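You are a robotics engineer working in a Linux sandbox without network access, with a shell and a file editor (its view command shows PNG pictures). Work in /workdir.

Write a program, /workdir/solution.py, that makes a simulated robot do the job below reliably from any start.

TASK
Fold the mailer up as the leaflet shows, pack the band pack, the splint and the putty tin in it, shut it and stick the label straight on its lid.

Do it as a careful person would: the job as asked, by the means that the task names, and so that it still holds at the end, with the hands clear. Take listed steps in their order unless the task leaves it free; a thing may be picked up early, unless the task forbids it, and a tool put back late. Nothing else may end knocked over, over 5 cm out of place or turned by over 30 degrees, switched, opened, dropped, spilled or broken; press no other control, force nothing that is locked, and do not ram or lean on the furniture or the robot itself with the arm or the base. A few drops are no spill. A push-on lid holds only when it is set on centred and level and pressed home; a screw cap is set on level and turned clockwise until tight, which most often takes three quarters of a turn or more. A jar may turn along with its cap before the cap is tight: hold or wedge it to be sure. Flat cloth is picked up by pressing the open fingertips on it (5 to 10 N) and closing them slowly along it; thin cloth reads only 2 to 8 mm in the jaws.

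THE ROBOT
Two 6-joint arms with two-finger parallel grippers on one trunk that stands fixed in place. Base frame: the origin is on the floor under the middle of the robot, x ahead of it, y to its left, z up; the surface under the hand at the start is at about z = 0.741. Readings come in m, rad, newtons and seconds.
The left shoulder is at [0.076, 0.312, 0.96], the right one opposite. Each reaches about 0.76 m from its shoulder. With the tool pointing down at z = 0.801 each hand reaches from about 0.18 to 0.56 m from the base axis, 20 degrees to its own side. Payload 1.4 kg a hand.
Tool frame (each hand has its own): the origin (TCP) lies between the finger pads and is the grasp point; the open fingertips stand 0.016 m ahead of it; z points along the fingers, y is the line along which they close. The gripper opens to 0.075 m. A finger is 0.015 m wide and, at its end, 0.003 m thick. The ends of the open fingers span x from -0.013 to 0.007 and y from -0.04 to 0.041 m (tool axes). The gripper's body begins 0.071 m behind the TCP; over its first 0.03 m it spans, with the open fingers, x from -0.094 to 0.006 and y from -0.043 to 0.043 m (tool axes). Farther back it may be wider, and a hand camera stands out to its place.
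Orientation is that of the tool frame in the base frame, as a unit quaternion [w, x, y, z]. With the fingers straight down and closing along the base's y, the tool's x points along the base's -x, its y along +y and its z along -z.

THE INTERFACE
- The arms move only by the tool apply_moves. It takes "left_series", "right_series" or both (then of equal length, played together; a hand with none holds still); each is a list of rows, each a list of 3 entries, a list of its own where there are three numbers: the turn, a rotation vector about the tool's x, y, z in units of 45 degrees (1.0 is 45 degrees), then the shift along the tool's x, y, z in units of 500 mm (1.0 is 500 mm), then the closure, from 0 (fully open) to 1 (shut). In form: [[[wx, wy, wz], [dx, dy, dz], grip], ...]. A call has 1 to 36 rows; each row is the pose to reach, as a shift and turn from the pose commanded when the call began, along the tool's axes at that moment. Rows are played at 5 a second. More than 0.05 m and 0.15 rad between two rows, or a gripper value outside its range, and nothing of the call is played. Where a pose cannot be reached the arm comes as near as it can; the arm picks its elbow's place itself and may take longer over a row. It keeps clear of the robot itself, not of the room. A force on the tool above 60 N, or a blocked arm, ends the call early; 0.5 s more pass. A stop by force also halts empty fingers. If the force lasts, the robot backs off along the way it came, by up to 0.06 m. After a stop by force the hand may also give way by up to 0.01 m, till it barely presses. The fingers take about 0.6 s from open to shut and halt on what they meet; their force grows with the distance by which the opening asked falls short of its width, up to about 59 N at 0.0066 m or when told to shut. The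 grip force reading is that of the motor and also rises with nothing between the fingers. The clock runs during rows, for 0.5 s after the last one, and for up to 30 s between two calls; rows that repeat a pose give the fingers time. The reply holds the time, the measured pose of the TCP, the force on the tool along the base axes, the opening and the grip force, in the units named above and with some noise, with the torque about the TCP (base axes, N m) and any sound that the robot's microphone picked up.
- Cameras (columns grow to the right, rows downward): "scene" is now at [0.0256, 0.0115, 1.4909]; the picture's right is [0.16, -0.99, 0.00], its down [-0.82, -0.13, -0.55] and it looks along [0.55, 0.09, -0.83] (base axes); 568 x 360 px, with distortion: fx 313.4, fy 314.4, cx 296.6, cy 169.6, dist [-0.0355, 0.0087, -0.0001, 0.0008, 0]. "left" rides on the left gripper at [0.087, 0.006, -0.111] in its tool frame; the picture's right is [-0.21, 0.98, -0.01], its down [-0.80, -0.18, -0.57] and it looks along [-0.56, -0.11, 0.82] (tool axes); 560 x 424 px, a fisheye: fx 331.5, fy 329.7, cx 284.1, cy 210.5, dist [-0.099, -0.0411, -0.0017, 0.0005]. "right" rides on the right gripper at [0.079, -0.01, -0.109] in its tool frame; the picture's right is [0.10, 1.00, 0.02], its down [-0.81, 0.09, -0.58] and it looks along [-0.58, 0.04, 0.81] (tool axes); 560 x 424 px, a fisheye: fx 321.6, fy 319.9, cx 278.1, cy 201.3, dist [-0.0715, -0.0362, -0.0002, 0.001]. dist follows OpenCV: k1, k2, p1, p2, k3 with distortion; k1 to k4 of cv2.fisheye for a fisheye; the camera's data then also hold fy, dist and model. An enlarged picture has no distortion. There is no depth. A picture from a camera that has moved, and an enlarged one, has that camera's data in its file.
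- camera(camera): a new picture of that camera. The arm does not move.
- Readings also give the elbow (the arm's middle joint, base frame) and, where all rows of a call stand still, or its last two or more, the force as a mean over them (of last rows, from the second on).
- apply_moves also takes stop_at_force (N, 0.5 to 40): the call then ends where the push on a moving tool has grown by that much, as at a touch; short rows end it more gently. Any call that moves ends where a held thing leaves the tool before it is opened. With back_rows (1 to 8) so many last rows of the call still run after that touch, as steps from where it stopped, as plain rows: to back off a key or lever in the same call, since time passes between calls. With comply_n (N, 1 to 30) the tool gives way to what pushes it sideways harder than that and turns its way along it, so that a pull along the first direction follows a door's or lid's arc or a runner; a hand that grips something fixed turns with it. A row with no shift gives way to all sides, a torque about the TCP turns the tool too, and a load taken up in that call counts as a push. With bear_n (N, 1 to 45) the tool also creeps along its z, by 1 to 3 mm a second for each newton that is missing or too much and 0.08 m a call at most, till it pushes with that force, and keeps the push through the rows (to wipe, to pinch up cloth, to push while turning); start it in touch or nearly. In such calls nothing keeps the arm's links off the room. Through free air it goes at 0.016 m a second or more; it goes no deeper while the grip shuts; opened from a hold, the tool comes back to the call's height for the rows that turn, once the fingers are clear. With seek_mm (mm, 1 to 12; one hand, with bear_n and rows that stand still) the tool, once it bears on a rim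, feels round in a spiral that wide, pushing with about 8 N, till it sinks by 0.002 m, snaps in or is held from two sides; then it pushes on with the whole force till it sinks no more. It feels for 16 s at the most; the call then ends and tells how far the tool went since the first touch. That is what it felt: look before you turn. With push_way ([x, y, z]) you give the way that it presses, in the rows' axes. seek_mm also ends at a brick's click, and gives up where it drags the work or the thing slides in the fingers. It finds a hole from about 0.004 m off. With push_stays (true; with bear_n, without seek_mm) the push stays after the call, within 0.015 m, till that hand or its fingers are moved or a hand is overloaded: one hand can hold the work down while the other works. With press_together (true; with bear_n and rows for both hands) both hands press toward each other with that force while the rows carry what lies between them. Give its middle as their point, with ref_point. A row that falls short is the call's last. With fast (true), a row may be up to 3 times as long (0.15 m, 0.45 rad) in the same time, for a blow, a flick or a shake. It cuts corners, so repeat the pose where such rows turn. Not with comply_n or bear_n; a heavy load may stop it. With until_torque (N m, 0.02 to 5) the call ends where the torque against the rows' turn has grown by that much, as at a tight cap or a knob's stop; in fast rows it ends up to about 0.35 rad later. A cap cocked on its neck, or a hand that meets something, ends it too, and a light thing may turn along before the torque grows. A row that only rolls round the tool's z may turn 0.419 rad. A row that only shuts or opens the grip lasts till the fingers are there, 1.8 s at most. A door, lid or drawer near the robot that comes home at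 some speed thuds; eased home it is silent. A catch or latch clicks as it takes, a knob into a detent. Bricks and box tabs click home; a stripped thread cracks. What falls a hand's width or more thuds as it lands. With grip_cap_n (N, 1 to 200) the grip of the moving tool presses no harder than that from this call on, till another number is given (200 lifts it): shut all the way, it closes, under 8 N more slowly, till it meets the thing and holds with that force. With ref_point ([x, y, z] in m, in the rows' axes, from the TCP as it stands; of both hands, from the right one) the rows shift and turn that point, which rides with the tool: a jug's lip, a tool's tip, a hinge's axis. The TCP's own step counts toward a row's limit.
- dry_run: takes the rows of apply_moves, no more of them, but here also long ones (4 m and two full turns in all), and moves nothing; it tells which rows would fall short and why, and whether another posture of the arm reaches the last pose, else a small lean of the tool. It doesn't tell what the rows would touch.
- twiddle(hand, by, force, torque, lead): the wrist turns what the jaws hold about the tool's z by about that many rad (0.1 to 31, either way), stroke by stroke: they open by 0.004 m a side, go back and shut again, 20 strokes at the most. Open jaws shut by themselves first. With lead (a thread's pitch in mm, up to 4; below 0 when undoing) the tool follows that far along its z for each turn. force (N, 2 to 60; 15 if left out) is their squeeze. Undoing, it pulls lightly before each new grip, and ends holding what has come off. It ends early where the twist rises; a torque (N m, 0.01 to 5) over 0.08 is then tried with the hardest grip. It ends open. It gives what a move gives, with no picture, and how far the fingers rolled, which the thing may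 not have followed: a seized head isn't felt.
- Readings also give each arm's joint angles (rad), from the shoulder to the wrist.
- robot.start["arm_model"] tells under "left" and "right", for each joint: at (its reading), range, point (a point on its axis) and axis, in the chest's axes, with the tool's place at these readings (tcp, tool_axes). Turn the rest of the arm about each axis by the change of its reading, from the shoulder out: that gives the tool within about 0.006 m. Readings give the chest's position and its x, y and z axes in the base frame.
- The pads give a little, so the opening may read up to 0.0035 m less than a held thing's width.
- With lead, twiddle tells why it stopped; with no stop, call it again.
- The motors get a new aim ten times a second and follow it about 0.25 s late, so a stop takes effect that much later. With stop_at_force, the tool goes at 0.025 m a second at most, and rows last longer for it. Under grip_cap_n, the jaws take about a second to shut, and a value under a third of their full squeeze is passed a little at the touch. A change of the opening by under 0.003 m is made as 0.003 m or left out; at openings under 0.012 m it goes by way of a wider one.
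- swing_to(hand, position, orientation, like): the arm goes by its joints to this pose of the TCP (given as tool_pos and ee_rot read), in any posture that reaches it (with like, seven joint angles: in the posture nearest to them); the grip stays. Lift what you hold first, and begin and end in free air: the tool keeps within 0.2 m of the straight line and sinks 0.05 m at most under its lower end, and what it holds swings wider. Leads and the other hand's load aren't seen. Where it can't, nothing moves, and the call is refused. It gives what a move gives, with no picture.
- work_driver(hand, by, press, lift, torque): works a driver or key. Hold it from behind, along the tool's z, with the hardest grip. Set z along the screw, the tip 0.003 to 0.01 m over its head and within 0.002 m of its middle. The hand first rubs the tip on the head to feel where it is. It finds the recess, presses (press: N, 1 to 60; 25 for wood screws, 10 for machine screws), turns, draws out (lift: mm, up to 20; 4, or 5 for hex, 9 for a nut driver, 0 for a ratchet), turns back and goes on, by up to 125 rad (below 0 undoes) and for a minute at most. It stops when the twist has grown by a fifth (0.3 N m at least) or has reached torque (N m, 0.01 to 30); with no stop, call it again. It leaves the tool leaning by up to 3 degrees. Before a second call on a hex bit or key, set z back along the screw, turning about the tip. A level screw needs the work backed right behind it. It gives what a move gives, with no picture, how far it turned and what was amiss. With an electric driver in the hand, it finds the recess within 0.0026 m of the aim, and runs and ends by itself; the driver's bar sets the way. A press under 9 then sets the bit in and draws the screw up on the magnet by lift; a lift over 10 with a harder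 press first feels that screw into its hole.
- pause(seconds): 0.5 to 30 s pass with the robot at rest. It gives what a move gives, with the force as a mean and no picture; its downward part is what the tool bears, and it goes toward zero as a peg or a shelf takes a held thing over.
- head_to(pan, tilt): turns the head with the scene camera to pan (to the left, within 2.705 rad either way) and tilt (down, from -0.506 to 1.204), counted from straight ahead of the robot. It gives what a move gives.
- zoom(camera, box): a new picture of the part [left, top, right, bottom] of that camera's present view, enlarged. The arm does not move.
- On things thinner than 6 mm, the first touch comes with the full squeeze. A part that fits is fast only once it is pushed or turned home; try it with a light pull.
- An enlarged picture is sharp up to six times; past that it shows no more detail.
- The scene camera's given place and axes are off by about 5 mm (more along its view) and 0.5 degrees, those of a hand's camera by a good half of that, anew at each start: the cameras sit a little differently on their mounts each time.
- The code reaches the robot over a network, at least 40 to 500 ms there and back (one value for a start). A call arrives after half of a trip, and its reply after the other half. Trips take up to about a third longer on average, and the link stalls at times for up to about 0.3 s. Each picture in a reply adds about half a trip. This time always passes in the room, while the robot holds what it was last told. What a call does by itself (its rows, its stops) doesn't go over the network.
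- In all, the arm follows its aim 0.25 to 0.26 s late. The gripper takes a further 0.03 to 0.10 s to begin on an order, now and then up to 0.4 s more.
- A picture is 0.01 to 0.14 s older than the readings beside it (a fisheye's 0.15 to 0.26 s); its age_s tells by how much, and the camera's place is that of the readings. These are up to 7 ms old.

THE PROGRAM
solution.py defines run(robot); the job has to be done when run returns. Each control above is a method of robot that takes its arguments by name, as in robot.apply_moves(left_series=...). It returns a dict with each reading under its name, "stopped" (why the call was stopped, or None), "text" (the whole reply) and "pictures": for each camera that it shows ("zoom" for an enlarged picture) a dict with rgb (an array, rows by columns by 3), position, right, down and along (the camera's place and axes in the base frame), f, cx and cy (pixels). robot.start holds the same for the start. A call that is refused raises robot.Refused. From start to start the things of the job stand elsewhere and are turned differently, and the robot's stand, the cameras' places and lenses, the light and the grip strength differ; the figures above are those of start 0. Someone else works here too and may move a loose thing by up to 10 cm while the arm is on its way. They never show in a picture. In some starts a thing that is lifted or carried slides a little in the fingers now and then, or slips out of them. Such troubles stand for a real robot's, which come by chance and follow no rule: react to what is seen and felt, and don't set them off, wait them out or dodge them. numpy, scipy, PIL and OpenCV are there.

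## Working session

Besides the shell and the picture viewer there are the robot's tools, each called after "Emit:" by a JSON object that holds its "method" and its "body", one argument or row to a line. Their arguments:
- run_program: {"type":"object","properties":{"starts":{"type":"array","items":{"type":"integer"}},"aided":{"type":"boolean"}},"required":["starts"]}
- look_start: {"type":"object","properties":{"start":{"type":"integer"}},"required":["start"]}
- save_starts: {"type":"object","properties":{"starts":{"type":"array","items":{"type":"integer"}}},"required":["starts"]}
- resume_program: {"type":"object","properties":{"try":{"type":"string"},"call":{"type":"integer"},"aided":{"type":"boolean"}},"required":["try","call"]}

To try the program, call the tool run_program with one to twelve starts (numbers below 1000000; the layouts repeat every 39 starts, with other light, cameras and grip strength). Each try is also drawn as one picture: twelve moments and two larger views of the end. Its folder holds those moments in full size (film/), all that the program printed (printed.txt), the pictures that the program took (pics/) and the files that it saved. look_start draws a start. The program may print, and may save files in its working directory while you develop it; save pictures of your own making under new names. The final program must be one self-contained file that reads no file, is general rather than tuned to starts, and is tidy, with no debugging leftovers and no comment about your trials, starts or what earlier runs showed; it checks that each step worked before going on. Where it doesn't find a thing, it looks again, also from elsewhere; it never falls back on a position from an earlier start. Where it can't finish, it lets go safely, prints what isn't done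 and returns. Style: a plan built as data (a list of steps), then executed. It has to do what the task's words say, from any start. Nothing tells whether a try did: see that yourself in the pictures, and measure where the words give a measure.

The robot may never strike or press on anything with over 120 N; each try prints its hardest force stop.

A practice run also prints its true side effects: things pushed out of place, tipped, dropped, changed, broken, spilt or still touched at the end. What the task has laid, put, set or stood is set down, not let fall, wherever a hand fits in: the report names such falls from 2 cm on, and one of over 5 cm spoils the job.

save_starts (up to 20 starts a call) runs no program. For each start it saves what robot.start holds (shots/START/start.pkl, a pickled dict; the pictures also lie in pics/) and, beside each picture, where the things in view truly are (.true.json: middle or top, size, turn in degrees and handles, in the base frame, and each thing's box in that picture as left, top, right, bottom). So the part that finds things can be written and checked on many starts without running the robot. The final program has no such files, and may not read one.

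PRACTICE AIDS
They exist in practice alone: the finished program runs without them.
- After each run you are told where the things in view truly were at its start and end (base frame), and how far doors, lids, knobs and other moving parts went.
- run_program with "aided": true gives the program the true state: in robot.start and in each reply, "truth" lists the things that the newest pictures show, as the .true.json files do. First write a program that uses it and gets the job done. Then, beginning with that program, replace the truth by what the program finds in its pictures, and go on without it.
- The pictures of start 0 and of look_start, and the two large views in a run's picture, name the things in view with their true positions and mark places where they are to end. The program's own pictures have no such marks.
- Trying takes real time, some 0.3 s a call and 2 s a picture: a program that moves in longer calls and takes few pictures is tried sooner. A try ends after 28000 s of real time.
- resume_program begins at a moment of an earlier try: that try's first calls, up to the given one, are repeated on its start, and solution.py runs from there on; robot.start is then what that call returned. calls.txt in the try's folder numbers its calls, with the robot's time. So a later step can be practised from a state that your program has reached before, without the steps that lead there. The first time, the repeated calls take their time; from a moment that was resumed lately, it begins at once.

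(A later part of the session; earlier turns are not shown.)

```bash
cd /workdir && cat src/work.py src/slide.py
```

```text
# ---------------------------------------------------------------- working on the mailer

BRACE = np.array([0.45, 0.45, 0])
PARKED = {hand: pose(axes(-EZ, -EX), (0.27, -0.45 * SIDE[hand], 1.0)) for hand in HANDS}


def box_points(T, size, step=0.02):
    """Points on the sides and top of a box that stands on the origin of T."""
    grid = np.stack(np.meshgrid(*[np.linspace(-0.5, 0.5, 2 + int(s / step)) for s in size]), -1).reshape(-1, 3)
    grid = grid[(np.abs(grid).max(1) == 0.5) & (grid[:, 2] > -0.5)]
    return apply(T, (grid + [0, 0, 0.5]) * size)


@dataclass
class Stroke:
    """Stops with the tool poses chosen for them."""

    hand: str
    stops: list
    poses: np.ndarray

    def __getitem__(self, part):
        return Stroke(self.hand, self.stops[part], self.poses[part])


class Bench:
    """The robot together with what is known of the things on the table."""

    def __init__(self, rig):
        self.rig, self.arms = rig, rig.arms
        self.mailer = None
        self.angles = {name: 0.0 for name in PANELS}
        self.things = {}
        self.holds = {}
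        self.random = np.random.default_rng(0)

    def room(self, hand, angles=None, without=(), other=None):
        """The room for a hand, with the other arm where it is, or at the given poses and closure."""
        points = [apply(self.mailer, raised_points({**self.angles, **(angles or {})}, without))]
        points += [cloud for name, cloud in self.things.items() if name not in without]
        arm = self.arms[OTHER[hand]]
        return Room(hand, self.mailer[2, 3], np.vstack(points),
                    whole_arm(arm.hand, *(other or ([arm.at, arm.aim], arm.closure))))

    def plan(self, hand, *choices, alone=True):
        """The best of several lists of stops, as a stroke. Alone: the other arm will be out of the way."""
        found, trouble = [], None
        for stops in choices:
            other = (PARKED[OTHER[hand]], 1.0) if alone else None
            try:
                found.append((*plan_stroke(self.mailer, stops, (self.room(hand, stop.angles, stop.without, other)
                                                                for stop in stops)), stops))
            except Trouble as error:
                trouble = error
        if not found:
            raise trouble
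        poses, _, stops = min(found, key=lambda entry: entry[1])
        return Stroke(hand, stops, poses)

    def travel(self, hand, goal, closure=1.0):
        """Takes a hand through free air to a pose."""
        self.let_go(hand)
        arm = self.arms[hand]
        joints = self.room(hand).route(arm.aim, goal, min(closure, arm.closure), self.random)
        if not self.rig.follow(hand, joints, closure):
            raise Trouble(f"the {hand} hand was stopped on its way")

    def begin(self, stroke):
        """Travels to a stroke's first stop and gives the rest of it."""
        self.travel(stroke.hand, stroke.poses[0], stroke.stops[0].closure)
        return stroke[1:]

    def pushed(self, stroke, extra=0.0):
        return [pushing(stroke.hand, T, self.mailer[:3, :3] @ stop.force + extra)
                for stop, T in zip(stroke.stops, stroke.poses)]

    def play(self, stroke, extra=0.0, **options):
        """Plays a stroke; a hand that holds the mailer braces against its push."""
        paths = {stroke.hand: [(T, stop.closure) for stop, T in zip(stroke.stops, self.pushed(stroke, extra))]}
        for hand, (T, force) in self.holds.items():
            paths[hand] = [pushing(hand, T, force - self.mailer[:3, :3] @ (BRACE * stop.force)) for stop in stroke.stops]
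        if not self.rig.move(paths, [stop.speed for stop in stroke.stops], **options):
            raise Trouble(f"the {stroke.hand} hand was stopped in its stroke")

    def short_of(self, stroke):
        return apply(stroke.poses[-1], TIP) - apply(self.arms[stroke.hand].at, TIP)

    def settle(self, stroke, most=4.0, repeats=3):
        """At a stroke's last stop, pushes on harder or softer (by so many newtons at most) till the tips are there."""
        way, extra = unit(np.diff(apply(stroke.poses[-2:], TIP), axis=0)[0]), 0.0
        for _ in range(repeats):
            lag = self.short_of(stroke) @ way
            if abs(lag) > MM:
                extra = np.clip(extra + 220 * lag, -most / 2, most)
                self.play(stroke[-1:], extra * way)

    def tip(self, hand):
        """Where the fingertips are in the mailer's frame, in mm."""
        return apply(inverse(self.mailer) @ self.arms[hand].at, TIP) / MM

    def hold(self, spots, *strokes, press=22):
        """Pins the mailer down at one of the spots with the shut tips of the hand that these strokes leave free."""
        hand, stops = OTHER[strokes[0].hand], [stop for stroke in strokes for stop in stroke.stops]
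        poses = np.vstack([[*stroke.poses, *self.pushed(stroke)] for stroke in strokes])
        room = self.room(hand, other=(poses, min(stop.closure for stop in stops)))
        room.points = np.vstack([room.points] + [apply(self.mailer, raised_points({**self.angles, **stop.angles}))
                                                 for stop in stops])
        room.points = room.points[np.unique((room.points / 0.01).round(), axis=0, return_index=True)[1]]
        like = near(2, (-0.4 * SIDE[hand], 0.2, -1), 60)
        brace = -BRACE * max((stop.force for stop in stops), key=np.linalg.norm)
        stop = either([touch((*spot, 3), EZ, like, force=brace - press * EZ) for spot in spots])
        T = plan_stroke(self.mailer, [stop], [room])[0][0]
        self.travel(hand, pose(None, 0.02 * EZ) @ T)
        force = -press * EZ * min(1, 0.165 / gap(T, pushing(hand, T, -press * EZ))[0])
        for force in np.outer((1, 0.8, 0.6), force):
            if self.rig.move({hand: [pushing(hand, T, force * share) for share in (0, 0.2, 0.45, 0.7, 1)]},
                             [0.07, 0.1, 0.16, 0.16, 0.16]):
                self.holds[hand] = T, force
                return
        raise Trouble(f"the {hand} hand cannot hold the mailer down")

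    def let_go(self, hand):
        if hand in self.holds:
            T, force = self.arms[hand].at, self.holds.pop(hand)[1]
            self.rig.move({hand: [pushing(hand, T, force * share) for share in (0.7, 0.45, 0.2, 0)]
                           + [pose(None, 0.025 * EZ) @ T]}, 0.16)

    def step_back(self):
        """Takes both hands out of the head camera's way."""
        for hand in sorted(HANDS, key=lambda hand: hand in self.holds):
            if gap(self.arms[hand].aim, PARKED[hand])[0] > 0.01:
                self.travel(hand, PARKED[hand])


def on_panel(name, x, y, angles, off=0, **more):
    """A stop with the fingertips on a panel's outside, at a place of the flat blank (mm), or so far off it."""
    place = folded(angles)[name]
    return touch(apply(place, np.array([x, y, -off]) * MM) / MM, -place[:3, 2], angles=angles, **more)


FINGER_EDGES = np.array([(x, side * (2.5 + 0.37 * back), 16 - back) for back in range(0, 50, 4)
                         for x in (7, -9 - 1.27 * back) for side in (-1, 1)]) * MM


def behind(name, x, y, angles, like, off=0, **more):
    """A stop with shut fingers laid on a panel's outside, their tips over a place of the flat blank (mm)."""
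    place, outline = folded(angles)[name], PANELS[name][3]
    costs = like(TURNS)
    turns = place[:3, :3].T @ TURNS[np.isfinite(costs)]
    flat = pose(turns, np.array([x, y, 0]) * MM - turns @ TIP)
    points = apply(flat, FINGER_EDGES)
    over = np.all((points[..., :2] > outline.min(0)[:2]) & (points[..., :2] < outline.max(0)[:2]), -1)
    depth = np.where(over, points[..., 2], 0).max(1)
    flat[:, 2, 3] -= depth + off * MM
    return Stop(place @ flat, costs[np.isfinite(costs)] + ((points[..., 2].max(1) + depth) / 0.03) ** 2, angles, **more)


def astride(name, x, y, angles, bends, ways, **more):
    """A stop with a finger on each face of a panel and the tips at a place of the flat blank (mm).

    bends: what the panel's own crease may be; ways: where the tool may point, in degrees from the blank's x.
    """
    ways = np.asarray(ways, float) * DEG
    turns = np.array([axes(z, s * np.cross(EZ, z)) for s in (1, -1) for z in rot(np.outer(ways, EZ)) @ EX])
    flat = pose(turns, np.array([x, y, 1.5]) * MM - turns @ TIP)
    poses = np.vstack([folded({**angles, name: bend})[name] @ flat for bend in bends])
    costs = np.repeat(((np.array(bends) - np.mean(bends)) / 40) ** 2, len(flat))
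    return Stop(poses, costs, angles, grasps=np.tile(1e3 * np.concatenate([ways, ways + 10]), len(bends)),
                **{"without": (name,), **more})


# ---------------------------------------------------------------- sliding the blank

def slide(bench, goal):
    """Presses on the flat blank with the shut tips of both hands and slides it to a pose."""
    frames, paths = blend(bench.mailer, goal, np.linspace(0, 1, 5)), {}
    for hand in HANDS:
        spot = np.array([SIDE[hand] * 135, 0, 3])
        stop = touch(spot, EZ, near(2, -EZ, 40), force=-8 * EZ)
        stops = [replace(stop, poses=inverse(bench.mailer) @ frame @ stop.poses, grasps=1e3 * np.arange(len(stop.costs)))
                 for frame in frames]
        poses = bench.plan(hand, stops).poses
        bench.travel(hand, pose(None, 0.02 * EZ) @ poses[0])
        ways = unit(np.gradient(apply(frames, spot * MM), axis=0))
        paths[hand] = ([poses[0], pushing(hand, poses[0], stop.force)]
                       + [pushing(hand, T, stop.force + 3.6 * way) for T, way in zip(poses, ways)]
                       + [pushing(hand, poses[-1], stop.force), poses[-1], pose(None, 0.025 * EZ) @ poses[-1]])
    bench.rig.move(paths, 0.06)
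    bench.mailer = goal
```

```bash
cd /workdir && cat src/fold.py; cat exp/dev.py; cat b.sh f.sh l.sh; cat exp/e19.py exp/e22.py exp/e23.py exp/e24.py
```

```text
# ---------------------------------------------------------------- strokes that fold

LEANS = (42, 30, 18, 8)


def prising(panel, hinge, out, radius, top, push, lift, tilt):
    """Stops that raise a flat flap: a finger lands beside its edge, pushes on it and takes it up by friction."""
    hinge, crease = np.array([*hinge, 0.0]), np.cross(out, EZ)
    tilts = np.tile(np.arange(-42, 43, 7), 2)
    costs = ((tilts - tilt) / (20 if tilt else 40)) ** 2
    # The pad stands almost upright, and its lower corner leads: else it is a ramp that rides over the card.
    turns = (rot(np.outer(np.sign(tilts), EZ) * -6 * DEG) @ rot(-crease * 6 * DEG) @ rot(np.outer(tilts, out) * DEG)
             @ np.repeat([axes(-EZ, crease), axes(-EZ, -crease)], len(tilts) // 2, 0))

    def stop(angle, reach, push=0.0, up=0.0, height=0.0, speed=0.08):
        return touch(hinge + rot(crease * angle * DEG) @ out * reach + EZ * height, EZ, lambda _: costs,
                     out, turns, closure=0, force=up * EZ - push * rot(crease * 0.7 * angle * DEG) @ out,
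                     without=(panel,), speed=speed, grasps=1e3 * np.arange(len(turns)))

    return ([stop(0, radius + 8, height=18), stop(0, radius + 8), stop(0, radius + 8, 0, -4),
             stop(0, radius + 1, 7.5, -4.5, speed=0.035), stop(0, radius + 1, push, -2, speed=0.04),
             stop(0, radius + 1, push, 0, speed=0.02)]
            + [stop(a, radius + 1, push, lift * min(1, a / 12), speed=0.01 + a / 2000) for a in np.linspace(0, top, 6)[1:]]
            + [stop(top - 8, radius + 2, speed=0.15), stop(top - 15, radius + 18)])


def crease_push(panel, angles, radius, length=200):
    """About the force that holds a panel at its angle, at a distance (mm) from a crease of some length."""
    return folded(angles)[panel][:3, 2] * (0.45 + 0.006 * angles[panel]) * length / radius


def shovel_turns(way, spread=(-20, -10, 0, 10, 20), slopes=(27, 33)):
    """Orientations in which the lower finger is a flat wedge that points along a level way."""
    return np.array([axes(heading * math.cos(slope * DEG) - EZ * math.sin(slope * DEG), side * np.cross(heading, EZ))
                     for heading in rot(np.outer(spread, EZ) * DEG) @ unit(way) for slope in slopes for side in (1, -1)])


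def eased(stops):
    """The same stops backwards, with the push fading out."""
    return [replace(stop, force=np.array(stop.force) * share)
            for stop, share in zip(stops[::-1], np.linspace(0.7, 0, len(stops)))]


def back_lifting(hand):
    """Stops that slide the lower of the open fingers under a wing, up to its crease, and lift lid and back wall."""
    s = SIDE[hand]
    more = dict(closure=0, without=("lid", f"{hand} wing"))
    entry = [touch((s * x, 192, z), EZ, near(2, (-s, 0, 0), 50), -EZ, shovel_turns((-s, 0.2, 0)),
                   force=-s * push * EX, speed=0.05, **more)
             for x, z, push in ((162, 22, 0), (158, 1, 0), (120, 1, 0), (101, 1, 1.5))]

    def stop(angle, x=98):
        angles = {"back": angle, "lid": 5 + angle / 20}
        place, across = folded(angles)["lid"], rot(EX * min(angle, 100) * DEG) @ EZ
        return touch(apply(place, np.array([s * x, 192, 0]) * MM) / MM, -place[:3, 2],
                     both(near(2, (-s, 0.1, -0.4), 36), near(1, across, 50, True)), -across,
                     angles=angles, force=crease_push("back", angles, 130), **more)

    lift = [stop(angle) for angle in (10, 22, 36, 52, 70, 88, 104, 122)]
    return entry + lift + eased([stop(54, 170)] + lift[3:-1])


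def back_pressing(hand, now, over):
    """Stops that bend the standing back wall far over with shut fingers, so that it springs back upright."""
    def stop(angle, off=0):
        angles = {"back": angle, "lid": 2}
        x, y = np.interp(angle, (55, 100), (80, 25)), np.interp(angle, (45, 100), (185, 134))
        return behind("lid", SIDE[hand] * x, y, angles, near(2, (-SIDE[hand], 0, -1), 75), off, speed=0.05,
                      force=crease_push("back", angles, y - 62) * np.clip((angle - now) / 50, 0, 1))

    way = [stop(now, 25)] + [stop(angle) for angle in np.linspace(now, over, 6)]
    return way + eased([stop(88, 25)] + [stop(angle) for angle in np.linspace(88, over, 5)[:-1]])


def rearing(panel, edge, out, way, back, lean, length):
    """Stops that put a leaning finger under the raised edge of a panel and take it through a list of creases.

    back: the creases on the way back, as the card follows the finger. length: of the crease, in mm.
    """
    crease, tilts = np.cross(out, EZ), np.tile(np.arange(-56, 57, 8), 2)
    turns = (rot(-crease * lean * DEG) @ rot(np.outer(tilts, out) * DEG)
             @ np.repeat([axes(-EZ, crease), axes(-EZ, -crease)], len(tilts) // 2, 0))
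    turns = np.vstack([rot(EZ * skew * DEG) @ turns for skew in (-12, 0, 12)])
    costs = np.concatenate([(tilts / 45) ** 2 + skew for skew in (0.4, 0, 0.4)]) + ((42 - lean) / 45) ** 2

    def stop(angles, off=0.0, high=0.0):
        place, slope = folded(angles)[panel], sum(angles.values())
        point = apply(place, np.array([*edge, 0]) * MM) / MM - 17 * rot(crease * max(slope, 90 - lean) * DEG) @ out
        point = np.maximum(point, (-np.inf, -np.inf, 1)) + off * out + high * EZ
        rise = min(90 - slope, lean + 12) * DEG
        size = (0.45 + 0.006 * max(angles.values())) * length / np.interp(slope + lean, (70, 90), (40, 46))
        size *= np.clip((slope - sum(way[0].values())) / 20, 0, 1) / math.sin(slope * DEG + rise)
        return touch(point, EZ if slope < 40 else -place[:3, 2], lambda _: costs, out, turns, angles=angles,
                     force=size * (EZ * math.sin(rise) - out * math.cos(rise)), without=tuple(angles), speed=0.05,
                     closure=closure_for(np.interp(slope, (60, 120), (75, 40))))

    return ([stop(way[0], 22, 20), stop(way[0], 14)] + [stop(angles) for angles in way]
            + eased([stop(back[-1], 20, 5)] + [stop(angles) for angles in back[::-1]]))


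def front_turning(x, now, over, lean):
    way, back = np.linspace(now, over, 9), np.linspace(over, 88, 5)[1:]
    return rearing("front", (x, -124.5), -EY, *([{"front": a} for a in part] for part in (way, back)), lean, 200)


def ear_turning(ear, angles, over):
    """Stops that swing an ear far into the box with shut fingers."""
    hand, wall, _ = ear.split()
    now = angles[ear]

    def stop(angle, off=0):
        then = {**angles, ear: angle}
        y = np.interp(angle, (0, 70, 130), (73, 79, 71)) * (1 if wall == "back" else -1)
        return behind(ear, SIDE[hand] * 146, y, then, near(2, (-SIDE[hand], 0.2, -1.2), 60),
                      off, force=crease_push(ear, then, 46, 57) * np.clip((angle - now) / 50, 0, 1), speed=0.05)

    way = [stop(now, 16)] + [stop(angle) for angle in np.linspace(now, over, 7)]
    return way + eased([stop(75, 20)] + [stop(angle) for angle in np.linspace(75, over, 5)[:-1]])


def side_angles(hand, outer, rolled):
    """The creases of a side wall whose inner part is rolled so far."""
    top = np.interp(rolled, (0, 30, 110, 180), (0, 8, 70, 90))
    return {f"{hand} outer": outer, f"{hand} top": top, f"{hand} inner": rolled - top}


def side_lifting(hand, angles, lean):
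    outer, rolled = angles[f"{hand} outer"], angles[f"{hand} top"] + angles[f"{hand} inner"]
    way = [(outer, rolled), *np.linspace((outer + 10, rolled + 10), (86, rolled + 25), 5), (88, 70)]
    back = np.linspace((88, 60), (46, 36), 4)
    return rearing(f"{hand} inner", (SIDE[hand] * 233.7, 0), SIDE[hand] * EX,
                   *([side_angles(hand, *pair) for pair in part] for part in (way, back)), lean, 70)


def side_rolling(hand, y, angles):
    """Stops that roll the inner wall over with one finger, while the other stays outside the outer wall.

    The finger starts by the crease and strokes outward: else the narrow top would stay unbent.
    """
    s, inner = SIDE[hand], f"{hand} inner"
    now = angles[f"{hand} outer"], angles[f"{hand} top"] + angles[inner]
    without = (*side_angles(hand, 0, 0), f"{hand} front ear", f"{hand} back ear")

    def stop(outer, rolled, off=0):
        then, radius = side_angles(hand, outer, rolled), np.interp(rolled, (40, 110, 160), (22, 42, 53))
        place = folded(then)[inner]
        point = apply(place, np.array([s * (173 + radius), y, -off]) * MM) / MM
        upright = rot(s * EY * np.interp(outer + rolled, (80, 190), (50, 0)) * DEG)
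        like = both(near(1, upright @ EX, np.interp(rolled, (60, 120), (24, 11)), True), near(2, -upright @ EZ, 40))
        opening = np.interp(rolled, (90, 130), (66, 116 - s * point[0] + (180 - rolled) / 12))
        push = place[:3, :3] @ (EZ + 0.6 * s * EX) * np.interp(outer, (now[0], 84, 88), (0, 1.8, 110 / (radius + 7)))
        return touch(point, -place[:3, 2], like, -s * EX, angles=then, force=push, closure=closure_for(opening),
                     without=without, speed=0.04)

    way = [*np.linspace(now, (84, now[1] + 8), 3)] + [(88, rolled) for rolled in np.linspace(now[1] + 25, 158, 6)]
    nip = touch((s * 100, y, 19), None, both(near(1, EX, 8, True), near(2, -EZ, 40)), closure=closure_for(18),
                angles=side_angles(hand, 90, 172), without=without, speed=0.02)
    return [stop(*now, 20)] + [stop(*pair) for pair in way] + [nip]


# ---------------------------------------------------------------- steps that fold

def prise(bench, hand, panel, hinge, out, radius, top, lift, spots, attempt, tilt=0):
    stroke = bench.plan(hand, prising(panel, hinge, out, radius, top, min(6 + 2 * lift + 1.5 * attempt, 16), lift, tilt))
    bench.hold(spots, stroke, press=25)
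    for _ in range(2):
        bench.play(bench.begin(stroke)[:-2])
        caught = np.linalg.norm(bench.short_of(stroke[:-2])) < 0.024
        if caught:
            bench.settle(stroke[:-2], 3, 2)
            bench.rig.wait(3)
        bench.play(stroke[-2:])
        if caught:
            return


def bend_over(bench, stroke, dwell=8):
    """Plays a stroke, staying a while before its last five stops, so that the crease takes the bend."""
    bench.play(stroke[:-5])
    bench.settle(stroke[:-5])
    bench.rig.wait(dwell)
    bench.play(stroke[-5:])
    bench.angles.update(stroke.stops[-1].angles)


def raise_back(bench, attempt):
    hand, angles = "left", bench.angles
    s = SIDE[hand]
    if angles["back"] > 40:
        stroke = bench.plan(hand, back_pressing(hand, angles["back"], 149))
        bench.hold([(-s * 120, -15), (-s * 135, -15)], stroke)
        bend_over(bench, bench.begin(stroke))
    elif angles[f"{hand} wing"] > 8:
        stroke = bench.plan(hand, back_lifting(hand))
        bench.hold([(-s * 55, 0), (-s * 72, 5), (-s * 120, 0)], stroke, press=25)
        bend_over(bench, bench.begin(stroke), 5)
    else:
        prise(bench, hand, f"{hand} wing", (s * 92.2, 192), s * EX, 53.5, 42, 2.7, [(-s * 45, 195), (-s * 45, 175)], attempt)


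def raise_front(bench, attempt):
    hand, now = "left", bench.angles["front"]
    s = SIDE[hand]
    if now > 8:
        stroke = bench.plan(hand, *(front_turning(s * 32, now, 149, lean) for lean in LEANS))
        bench.hold([(-s * x, 25) for x in (20, 40, 60, 120)], stroke)
        bend_over(bench, bench.begin(stroke))
    else:
        prise(bench, hand, "front", (-s * 26, -61.5), -EY, 63, 45, 4.2, [(-s * x, 10) for x in (56, 64, 72, 82)], attempt, -s * 42)


def fold_ear(bench, attempt, ear):
    hand = ear.split()[0]
    stroke = bench.plan(hand, ear_turning(ear, bench.angles, 142))
    bench.hold([(-SIDE[hand] * x, 0) for x in (30, 55, 75)], stroke, press=14)
    bend_over(bench, bench.begin(stroke), 5)


def roll_side(bench, attempt, hand):
    s, angles = SIDE[hand], bench.angles
    spots = [(-s * x, 0) for x in (25, 50)]
    if angles[f"{hand} outer"] > 25:
        stroke = bench.plan(hand, *(side_rolling(hand, y, angles) for y in (-20, 0, 20)))
        bench.hold(spots, stroke, press=18)
        bench.play(bench.begin(stroke))
        bench.rig.grip(hand, 1, grip_cap_n=15)
        bench.rig.wait(2)
        bench.rig.grip(hand, closure_for(24), grip_cap_n=200)
        bench.angles.update(side_angles(hand, 90, 180))
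        bench.rig.move({hand: [pose(None, 0.07 * EZ) @ bench.arms[hand].aim]})
    elif angles[f"{hand} top"] + angles[f"{hand} inner"] > 8:
        stroke = bench.plan(hand, *(side_lifting(hand, angles, lean) for lean in LEANS))
        bench.hold(spots, stroke, press=18)
        bend_over(bench, bench.begin(stroke), 5)
    else:
        prise(bench, hand, f"{hand} inner", (s * 170, 0), s * EX, 63.7, 52, 2.4, spots, attempt)

# ---- development helpers
import time
np.set_printoptions(formatter={'float':lambda v:'%.0f'%v},linewidth=200)
_LOG=open('log.txt','w')
def log(*a):
    print(*a,file=_LOG);_LOG.flush()
TRUE_NAMES={'front wall':'front','back wall':'back','lid':'lid','tuck flap':'tuck'};SHORT={'front':'F','back':'B','lid':'lid','tuck':'tuck'}
for _s in HANDS:
    for _n,_m,_k in (('front ear','front ear','fe'),('back ear','back ear','be'),('outer wall','outer','o'),('wall top','top','t'),('inner wall','inner','i'),('lid wing','wing','w')):
        TRUE_NAMES[f'{_s} {_n}']=f'{_s} {_m}';SHORT[f'{_s} {_m}']=_s[0].upper()+_k
TRUTH={};TRUE_ANGLES={}
def take_truth(r):
    for t in r.get('truth',[]):
        TRUTH[t['name']]=t
        if 'now' in t and t['name'][7:] in TRUE_NAMES: TRUE_ANGLES[TRUE_NAMES[t['name'][7:]]]=t['now']
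KNOWN=('stops so far','stopped in','time_s','left_','right_','chest','head pan','left joints','right joints')
_note=Rig.note
def _noted(self,r):
    c=TRUTH.get('mailer');take_truth(r);d=TRUTH.get('mailer')
    if c and (math.dist(c['centre'],d['centre'])>.004 or abs(c['yaw']-d['yaw'])>2):
        import traceback;log('   MOVED',f"[{r['time_s']:.0f}s]",np.subtract(d['centre'],c['centre'])*1000,d['yaw']-c['yaw'],[f.name for f in traceback.extract_stack()[-7:-1] if f.name[0]!='_'])
    e=' ; '.join(l for l in r['text'].split('\n') if l and not l.startswith(KNOWN))
    if e or r['stopped']: log('   >>',f"[{r['time_s']:.0f}s]",r['stopped'] or '',e[:260])
    return _note(self,r)
Rig.note=_noted
def tstr(r):
    if 'mailer' not in TRUTH: return ''
    t=TRUTH['mailer'];fresh={TRUE_NAMES.get(u['name'][7:]) for u in r.get('truth',[])}
    return f"M{[int(round(v*1000)) for v in t['centre']]} {t['yaw']:.0f} t{t['tilt']} | "+' '.join(sorted(f"{SHORT[n]}{'=' if n in fresh else '~'}{a:.0f}" for n,a in TRUE_ANGLES.items() if abs(a)>2.5))
def true_mailer():
    m=TRUTH['mailer'];z=m['centre'][2]-0.0015
    P,Q=[np.zeros(2)],[m['centre'][:2]];F=folded(TRUE_ANGLES)
    return level(*m['centre'][:2],(m['centre'][2]+sum(m['foot_top_z']))/3-0.0015,m['yaw']*DEG)
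def sync(b):
    b.mailer=true_mailer();b.angles.update(TRUE_ANGLES)
    for n in ('band pack','splint','putty tin'):
        if n in TRUTH: t=TRUTH[n];b.things[n]=box_points(level(*t['centre'][:2],t['foot_top_z'][0],t['yaw']*DEG),t['size'])
    if 'label' in TRUTH and 'feeder' not in b.things:
        t=TRUTH['label'];b.things['feeder']=box_points(level(*t['centre'][:2],b.mailer[2,3],t['yaw']*DEG)@pose(None,[0,0.025,0]),(0.12,0.145,0.078))
def state(b,tag,*hands):
    rig=b.rig;s=f"[{rig.reply['time_s']:.0f}s] {tag}: ";Mi=inverse(b.mailer)
    for h in hands:
        a=rig.arms[h];A=Mi@a.at;C=Mi@a.aim
        s+=f"{h[0]} tip{apply(A,TIP)*1000} F{Mi[:3,:3]@a.force} o{a.opening*1000:.0f} "
    log(s,tstr(rig.reply))
def show(b,poses):
    Mi=inverse(b.mailer)
    log('   plan',' '.join('z%s x%s'%tuple(''.join('%+d'%round(v*9) for v in (Mi@T)[:3,k]) for k in (2,0))+';' for T in poses))
def stored_bench(robot,known='',st=12):
    LONG={v:k for k,v in SHORT.items()}
    for w in known.replace('~','=').split(): TRUE_ANGLES[LONG[w.split('=')[0]]]=float(w.split('=')[1])
    take_truth(robot.start)
    if st is None:
        c=TRUTH['mailer']['centre'];st=min({0:(.407,-.007),12:(.45,.119),25:(.447,.078)}.items(),key=lambda kv:math.hypot(kv[1][0]-c[0],kv[1][1]-c[1]))[0]
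    if 'left' not in robot.start['pictures'] or 'scene' not in robot.start['pictures']:
        r=robot.pause(seconds=0.5)
        for h in ('left','right','scene'): p=robot.camera(camera=h);take_truth(p);r['pictures'].update(p['pictures'])
        robot.start=r
    rig=Rig(robot)
    for h in HANDS:
        e,m=STORED[f'{st} {h}'];rig.arms[h].errors=np.array(e);rig.arms[h].mount=np.array(m)
        u,_,v=np.linalg.svd(rig.arms[h].mount[:3,:3]);rig.arms[h].mount[:3,:3]=u@v
    rig.sc=View(robot.start['pictures']['scene'])
    b=Bench(rig);sync(b);return b
def shot(b,p=(0,0,30),w=110):
    rig=b.rig;u=rig.sc.project(apply(b.mailer,np.array(p)*MM));u=np.clip(u,[w+1,w*.63+1],[567-w,359-w*.63])
    r=rig.robot.zoom(camera='scene',box=[int(u[0]-w),int(u[1]-w*.63),int(u[0]+w),int(u[1]+w*.63)]);take_truth(r);return r
FAKE=False
def peek(b,h,p,w=50):
    if FAKE: return
    a=b.arms[h];v=View(b.rig.robot.start['pictures'][h]);u=v.project(apply(b.mailer,np.array(p)*MM),a.at@a.camera_mount())
    u=np.clip(u,[w+1,w*.63+1],[559-w,423-w*.63])
    take_truth(b.rig.robot.zoom(camera=h,box=[int(u[0]-w),int(u[1]-w*.63),int(u[0]+w),int(u[1]+w*.63)]))

_hold=Bench.hold
def _held(self,spots,*a,**k):
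    _hold(self,spots,*a,**k);h=OTHER[a[0].hand];A=self.arms[h]
    state(self,f"held z{(inverse(self.mailer)@A.at)[:3,2]*9}",h)
Bench.hold=_held
_play=Bench.play
VERB=[0];SHOTS=[0]
def _played(self,st,*a,**k):
    n=len(st.stops);step=VERB[0] or n
    for i in range(0,n,step):
        p=st[i:i+step];_play(self,p,*a,**k)
        if SHOTS[0] and not a: self.rig.reply['truth']=shot(self).get('truth',[])
        if VERB[0] or not a and n!=5 and n!=2: state(self,f"  {i+len(p.stops)}/{n} lag{self.mailer[:3,:3].T@self.short_of(p)*1000}"+(' x%.1f'%np.linalg.norm(a[0]) if a else ''),st.hand)
Bench.play=_played
_plan=Bench.plan
def _planned(self,*a,**k):
    t=time.process_time();s=_plan(self,*a,**k);show(self,s.poses[::2]);return s
Bench.plan=_planned
def look(b,tag='',**fake):
    b.step_back();log(f'LOOK {tag} [{b.rig.reply["time_s"]:.0f}s]',tstr(shot(b,(0,20,40),125)))
    if FAKE: b.angles.update({k.replace('_',' '):v for k,v in fake.items()})
    else: sync(b)
_wait=Rig.wait
def _waited(self,*a):
    _wait(self,*a)
    if VERB[0]: log('  waited',[round(a.opening*1000,1) for a in self.arms.values()],tstr(self.reply))
Rig.wait=_waited
cd /workdir; cat src/core.py src/blank.py src/motion.py src/work.py src/slide.py src/fold.py exp/stored.py exp/dev.py exp/$1.py > solution.py; python3 -m py_compile solution.py
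cd /workdir; sh b.sh $1 && N=9000 python3 tools/fake.py ${2:-12} 2>&1 | grep -E "plan|Trouble|Error|cpu|, in " | cut -c1-330
cd /workdir; d=$(ls -d runs/* | tail -1); cut -c1-${W:-220} $d/log.txt | tail -n ${N:-200}; python3 tools/mont.py tmp/m.jpg ${1:-3} ${2:-1} $(ls $d/pics/*zoom.png | tail -n ${3:-12}) 2>/dev/null
def run(robot):
    b=stored_bench(robot);A=b.angles
    if A['front']<3 and b.mailer[0,3]>.4:
        for _ in range(2): slide(b,level(.38,.04,b.mailer[2,3],-90*DEG));look(b,'slid') if not FAKE else b.step_back()
    for f in (dict(front=15),dict(front=88),{}):
        if A['front']<75: raise_front(b,0);look(b,'front',**f)
    for f in (dict(left_wing=15),dict(back=64),dict(back=88)):
        if A['back']<75 and A['front']>70: raise_back(b,0);look(b,'back',**f)
    VERB[0]=3
    for e in ('left back ear','left front ear','right back ear','right front ear'):
        if A[e]<60 and A['front']>70 and A['back']>70: fold_ear(b,0,e);look(b,e,**{e:80})
def run(robot):
    b=stored_bench(robot,'B~80 F~80 Lbe=82 Lfe=82 Lw=21 Rbe~82 Rfe~85');A=b.angles
    for h in HANDS[:1]:
        for f in (side_angles(h,0,20),side_angles(h,47,35),side_angles(h,90,180)):
            roll_side(b,0,h);look(b,h,**f);VERB[0]=1+(A[h+' outer']<25)
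def run(robot):
    b=stored_bench(robot,'B~80 F~80 Lbe=82 Lfe=82 Lw=21 Rbe~82 Rfe~85 Li=27 Lo=50 Lt=5');A=b.angles
    h='left';VERB[0]=1
    roll_side(b,0,h);look(b,h)
def run(robot):
    def go(tag,rows,**k):
        r=robot.apply_moves(left_series=rows,**k);take_truth(r);log(tag,r['left_opening'],r['left_grip_force'],r['left_contact_force'],tstr(r),[l for l in r['text'].split('\n') if l and not l.startswith(KNOWN)])
    take_truth(robot.camera(camera='scene'));take_truth(robot.zoom(camera='right',box=[100,100,460,380]));take_truth(robot.zoom(camera='left',box=[150,120,410,320]))
    R=read_pose(robot.start,'left')[:3,:3];Z=[0,0,0]
    for c in (25,40,200): go(c,[[Z,Z,1]]*6,grip_cap_n=c)
    robot.zoom(camera='left',box=[150,120,410,320])
    for k in range(3): go('down',[[Z,(R.T@-EZ*0.06*s).tolist(),1] for s in (.25,.5,.75,1,1)])
    robot.zoom(camera='left',box=[150,120,410,320])
```

```bash
cd /workdir && ls runs | tail -12; cat runs/056_start12/log.txt | cut -c1-260; ls runs/056_start12 runs/056_start12/pics; cat runs/055_start12/log.txt | cut -c1-260 | tail -30; ls tmp | head -80; cat old/fold_ridge.py | grep -n "def ridge_pressing" -A22
```

```text
045_start12
046_start12
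047_start12
048_start12
049_start12
050_start12
051_start12
052_start12
053_start12
054_start12
055_start12
056_start12
   plan z+6+0-6 x+0-9+0; z+6+2-6 x+1-9-2; z+3+2-8 x+0-9-2; z+0+4-8 x+0-8-4; z+0+4-8 x+0-8-4; z+0+4-8 x+0-8-4;
[495s] held z[-2 5 -8]: r tip[32 -8 -0] F[0 2 16] o0  M[384, 44, 736] -91 t0 | B=80 F=80 Lbe=82 Lfe=82 Li~27 Lo=50 Lt~5 Lw~21 Rbe=82 Rfe=85
[499s]   1/10 lag[3 1 -0]: l tip[-180 -21 53] F[-2 3 -2] o66  M[384, 44, 736] -91 t0 | B=80 F=80 Lbe=82 Lfe=82 Li=27 Lo=50 Lt=5 Lw~21 Rbe=82 Rfe=85
[501s]   2/10 lag[-1 -0 -3]: l tip[-151 -17 68] F[-2 4 -2] o66  M[384, 44, 736] -91 t0 | B=79 F=80 Lbe=84 Lfe=84 Li=27 Lo=68 Lt=5 Lw~21 Rbe=82 Rfe=85
[502s]   3/10 lag[-2 0 -3]: l tip[-126 -18 75] F[-1 1 -0] o66  M[384, 44, 736] -91 t0 | B=79 F=80 Lbe=89 Lfe=89 Li=27 Lo=87 Lt=6 Lw~21 Rbe=82 Rfe=85
[504s]   4/10 lag[-1 1 -0]: l tip[-113 -20 77] F[-3 -1 -0] o66  M[384, 44, 736] -91 t0 | B=79 F=80 Lbe=98 Lfe=98 Li=39 Lo=92 Lt=12 Lw=21 Rbe=82 Rfe=85
[505s]   5/10 lag[3 2 -0]: l tip[-107 -20 75] F[-3 2 3] o66  M[384, 44, 736] -91 t0 | B=79 F=80 Lbe=106 Lfe=107 Li=52 Lo=93 Lt=18 Lw~21 Rbe=82 Rfe=85
[507s]   6/10 lag[5 2 -0]: l tip[-100 -22 69] F[-2 -1 3] o66  M[384, 44, 736] -91 t0 | B=79 F=80 Lbe=105 Lfe=107 Li=55 Lo=93 Lt=43 Lw~21 Rbe=82 Rfe=85
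[508s]   7/10 lag[7 0 -2]: l tip[-97 -20 55] F[-1 -0 4] o63  M[384, 44, 736] -91 t0 | B=79 F=80 Lbe=98 Lfe=98 Li=72 Lo=92 Lt=50 Lw~21 Rbe=82 Rfe=85
[509s]   8/10 lag[5 -1 -0]: l tip[-95 -19 35] F[-0 1 3] o55  M[384, 44, 736] -91 t0 | B=79 F=80 Lbe=89 Lfe=89 Li=88 Lo=88 Lt=53 Lw~21 Rbe=82 Rfe=85
[511s]   9/10 lag[-2 -4 -6]: l tip[-94 -16 25] F[1 -2 6] o42  M[384, 44, 736] -91 t0 | B=79 F=80 Lbe=89 Lfe=89 Li=101 Lo=89 Lt=50 Lw~21 Rbe=82 Rfe=85
[512s]   10/10 lag[-5 -4 -6]: l tip[-95 -16 25] F[2 1 4] o22  M[384, 44, 736] -91 t0 | B=80 F=80 Lbe=89 Lfe=89 Li=113 Lo=90 Lt=50 Lw~21 Rbe=82 Rfe=85
  waited [10.9, 0.0] M[384, 44, 736] -91 t0 | B=82 F=82 Lbe=90 Lfe=90 Li=122 Lo=90 Lt=53 Lw~21 Rbe=82 Rfe=85
LOOK left [528s] M[384, 44, 736] -91 t0 | B~82 F~82 Lbe=82 Lfe=82 Li=68 Lo=53 Lt=28 Lw=21 Rbe~82 Rfe~85
runs/056_start12:
calls.txt
film
film.png
log.txt
pics
printed.txt
solution.py

runs/056_start12/pics:
213_zoom.json
213_zoom.png
215_left.json
215_left.png
216_right.json
216_right.png
217_scene.json
217_scene.png
239_zoom.json
239_zoom.png
   plan z+6+0-6 x+0-9+0; z+6+2-6 x+1-9-2; z+3+2-8 x+0-9-2; z+0+4-8 x+0-8-4; z+0+4-8 x+0-8-4; z+0+4-8 x+0-8-4;
[495s] held z[-2 5 -8]: r tip[32 -7 -0] F[0 2 16] o0  M[384, 44, 736] -91 t0 | B=80 F=80 Lbe=82 Lfe=82 Li~27 Lo=50 Lt~5 Lw~21 Rbe=82 Rfe=85
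[499s]   1/10 lag[2 2 -0]: l tip[-178 -22 41] F[-0 -1 0] o66  M[384, 44, 736] -91 t0 | B=80 F=80 Lbe=82 Lfe=82 Li=27 Lo=50 Lt=5 Lw~21 Rbe=82 Rfe=85
[501s]   2/10 lag[-1 0 -3]: l tip[-153 -18 57] F[-1 1 1] o66  M[384, 44, 736] -91 t0 | B=79 F=80 Lbe=84 Lfe=84 Li=27 Lo=69 Lt=5 Lw~21 Rbe=82 Rfe=85
[503s]   3/10 lag[-3 1 -2]: l tip[-129 -18 65] F[-1 1 -1] o66  M[384, 44, 736] -91 t0 | B=79 F=80 Lbe=89 Lfe=89 Li=27 Lo=89 Lt=5 Lw~21 Rbe=82 Rfe=85
[504s]   4/10 lag[-3 1 0]: l tip[-119 -20 68] F[-4 0 -0] o66  M[384, 44, 736] -91 t0 | B=79 F=80 Lbe=109 Lfe=110 Li=38 Lo=94 Lt=15 Lw~21 Rbe=82 Rfe=85
[506s]   5/10 lag[2 2 -1]: l tip[-118 -20 71] F[-5 2 4] o66  M[384, 44, 736] -91 t0 | B=79 F=80 Lbe=113 Lfe=117 Li=47 Lo=94 Lt=21 Lw~21 Rbe=82 Rfe=85
[507s]   6/10 lag[5 2 -1]: l tip[-113 -22 71] F[-4 -2 6] o62  M[384, 44, 736] -91 t0 | B=79 F=80 Lbe=113 Lfe=118 Li=46 Lo=94 Lt=53 Lw~21 Rbe=82 Rfe=85
[508s]   7/10 lag[12 2 -12]: l tip[-110 -22 70] F[-6 -6 18] o54  M[384, 44, 736] -91 t0 | B=79 F=80 Lbe=110 Lfe=112 Li=45 Lo=94 Lt=56 Lw~21 Rbe=82 Rfe=85
[509s]   8/10 lag[15 3 -26]: l tip[-109 -23 66] F[-6 -9 31] o51  M[384, 44, 736] -91 t0 | B=79 F=80 Lbe=110 Lfe=112 Li=44 Lo=94 Lt=57 Lw~21 Rbe=82 Rfe=85
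[511s]   9/10 lag[10 1 -43]: l tip[-106 -21 65] F[-8 -16 44] o41  M[384, 43, 736] -91 t0 | B=79 F=80 Lbe=109 Lfe=112 Li=44 Lo=94 Lt=58 Lw~21 Rbe=82 Rfe=85
[513s]   10/10 lag[-5 1 -45]: l tip[-95 -21 64] F[-6 -14 38] o18  M[384, 43, 736] -91 t0 | B=80 F=81 Lbe=109 Lfe=111 Li=45 Lo=94 Lt=58 Lw~21 Rbe=82 Rfe=85
  waited [14.4, 0.0] M[384, 43, 736] -91 t0 | B=80 F=81 Lbe=104 Lfe=106 Li=54 Lo=92 Lt=57 Lw~21 Rbe=82 Rfe=85
LOOK left [534s] M[382, 45, 736] -90 t0 | B~81 F~82 Lbe=82 Lfe=82 Li=55 Lo=54 Lt=32 Lw=21 Rbe~82 Rfe~85
c0.jpg
c12.jpg
c25.jpg
cal.pkl
log.txt
m.jpg
m2.jpg
poses.npy
rect.png
t.py
159:def ridge_pressing(side, hand, press):
160-    """Stops that lay shut fingers across the top of a side wall and press it down."""
161-    s, across = SIDE[side], SIDE[hand]
162-    edges = FINGER_EDGES[-4:] - FINGER_EDGES[:4]
163-    slopes = np.arctan2(TURNS[:, 2] @ edges.T, across * TURNS[:, 0] @ edges.T).min(1) / DEG
164-    turns, slopes = TURNS[(slopes > 0) & (slopes < 19)], slopes[(slopes > 0) & (slopes < 19)]
165-    points = apply(pose(turns, -turns @ TIP), FINGER_EDGES[:4]) / MM
166-    lowest = (points[..., 2] + (14 - across * points[..., 0]) * np.tan(slopes * DEG)[:, None]).min(1)
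167-
168-    def stop(high, force):
169-        places = [(np.array([s * 98 - across * 14, y, 68 + high]) - np.outer(lowest, EZ)) * MM for y in (10, 22, 34)]
170-        return either([Stop(pose(turns, place - turns @ TIP), (slopes / 15) ** 2, force=-force * EZ, speed=0.1,
171-                            without=(*side_angles(side, 0, 0), f"{side} front ear", f"{side} back ear"),
172-                            grasps=1e3 * np.arange(3 * len(turns))) for place in places], 0.2)
173-
174-    return [stop(22, 0)] + [stop(0, force) for force in np.linspace(0, press, 5)]
175-
176-
177-# ---------------------------------------------------------------- steps that fold
178-
179-def prise(bench, hand, panel, hinge, out, radius, top, lift, spots, attempt, tilt=0):
180-    stroke = bench.plan(hand, prising(panel, hinge, out, radius, top, min(6 + 2 * lift + 1.5 * attempt, 16), lift, tilt))
181-    bench.hold(spots, stroke, press=25)
```

```bash
cd /workdir && python3 - <<'E'
import json,glob
f=glob.glob('shots/12/**/*scene*.true.json',recursive=True)[0]
d=json.load(open(f))
for t in (d if isinstance(d,list) else d.get('things',d)): print(json.dumps(t)[:420])
E
```

```text
{"name": "mailer", "centre": [0.45, 0.119, 0.736], "size": [0.206, 0.123, 0.003], "yaw": -84.0, "tilt": 0, "foot_top_z": [0.734, 0.737], "box": [224, 163, 299, 206]}
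{"name": "band pack", "centre": [0.473, -0.23, 0.743], "size": [0.083, 0.049, 0.018], "yaw": -16.0, "tilt": 0, "foot_top_z": [0.734, 0.753], "box": [372, 163, 396, 195]}
{"name": "mailer inside", "top": [0.454, 0.119, 0.737], "size": [0.162, 0.096], "yaw": -84.0}
{"name": "splint", "centre": [0.573, 0.466, 0.744], "size": [0.067, 0.04, 0.019], "yaw": 74.0, "tilt": 0, "foot_top_z": [0.734, 0.753], "box": [139, 136, 167, 154]}
{"name": "putty tin", "centre": [0.482, 0.424, 0.743], "size": [0.052, 0.052, 0.018], "yaw": 27.0, "tilt": 0, "foot_top_z": [0.734, 0.752], "box": [149, 162, 169, 179]}
{"name": "label", "centre": [0.66, -0.149, 0.809], "size": [0.11, 0.092, 0.0], "yaw": -109.0, "tilt": 0, "foot_top_z": [0.808, 0.81], "box": [363, 116, 373, 130]}
{"name": "mailer right front ear", "centre": [0.372, -0.017, 0.736], "handles": [[0.379, -0.039, 0.736]], "moves": "turns", "axis": [-0.99, -0.11, 0.0], "pivot": [0.368, 0.01, 0.736], "now": -0.0, "shut_open": [90.0, 0.0], "box": [298, 200, 321, 221]}
{"name": "mailer right wall top", "centre": [0.468, -0.05, 0.736], "moves": "turns", "axis": [-0.99, -0.11, 0.0], "pivot": [0.468, -0.046, 0.736], "now": 0.0, "shut_open": [90.0, 0.0], "box": [319, 164, 324, 198]}
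{"name": "mailer right inner wall", "centre": [0.472, -0.084, 0.736], "handles": [[0.474, -0.107, 0.736]], "moves": "turns", "axis": [-0.99, -0.11, 0.0], "pivot": [0.468, -0.053, 0.736], "now": 0.0, "shut_open": [90.0, 0.0], "box": [319, 163, 346, 198]}
{"name": "mailer right outer wall", "centre": [0.464, -0.015, 0.736], "moves": "turns", "axis": [-0.99, -0.11, 0.0], "pivot": [0.461, 0.016, 0.736], "now": 0.0, "shut_open": [90.0, 0.0], "box": [297, 162, 323, 201]}
{"name": "mailer front wall", "centre": [0.358, 0.109, 0.736], "moves": "turns", "axis": [-0.11, 0.99, 0.0], "pivot": [0.389, 0.113, 0.736], "now": 0.0, "shut_open": [90.0, 0.0], "box": [224, 201, 300, 228]}
{"name": "mailer right back ear", "centre": [0.555, 0.002, 0.736], "handles": [[0.553, -0.02, 0.736]], "moves": "turns", "axis": [-0.99, -0.11, 0.0], "pivot": [0.554, 0.029, 0.736], "now": 0.0, "shut_open": [90.0, 0.0], "box": [294, 147, 308, 163]}
{"name": "mailer back wall", "centre": [0.543, 0.129, 0.736], "moves": "turns", "axis": [0.11, -0.99, 0.0], "pivot": [0.511, 0.125, 0.736], "now": -0.0, "shut_open": [90.0, 0.0], "box": [227, 146, 295, 168]}
{"name": "mailer left front ear", "centre": [0.346, 0.236, 0.736], "handles": [[0.347, 0.258, 0.736]], "moves": "turns", "axis": [0.99, 0.11, 0.0], "pivot": [0.347, 0.208, 0.736], "now": -0.0, "shut_open": [90.0, 0.0], "box": [204, 207, 225, 227]}
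{"name": "mailer left inner wall", "centre": [0.429, 0.322, 0.736], "handles": [[0.426, 0.345, 0.736]], "moves": "turns", "axis": [0.99, 0.11, 0.0], "pivot": [0.432, 0.291, 0.736], "now": 0.0, "shut_open": [90.0, 0.0], "box": [176, 171, 203, 208]}
{"name": "mailer right lid wing", "centre": [0.647, 0.024, 0.736], "handles": [[0.662, 0.003, 0.736]], "moves": "turns", "axis": [-0.99, -0.11, 0.0], "pivot": [0.642, 0.047, 0.736], "now": 0.0, "shut_open": [90.0, 0.0], "box": [289, 120, 307, 146]}
```

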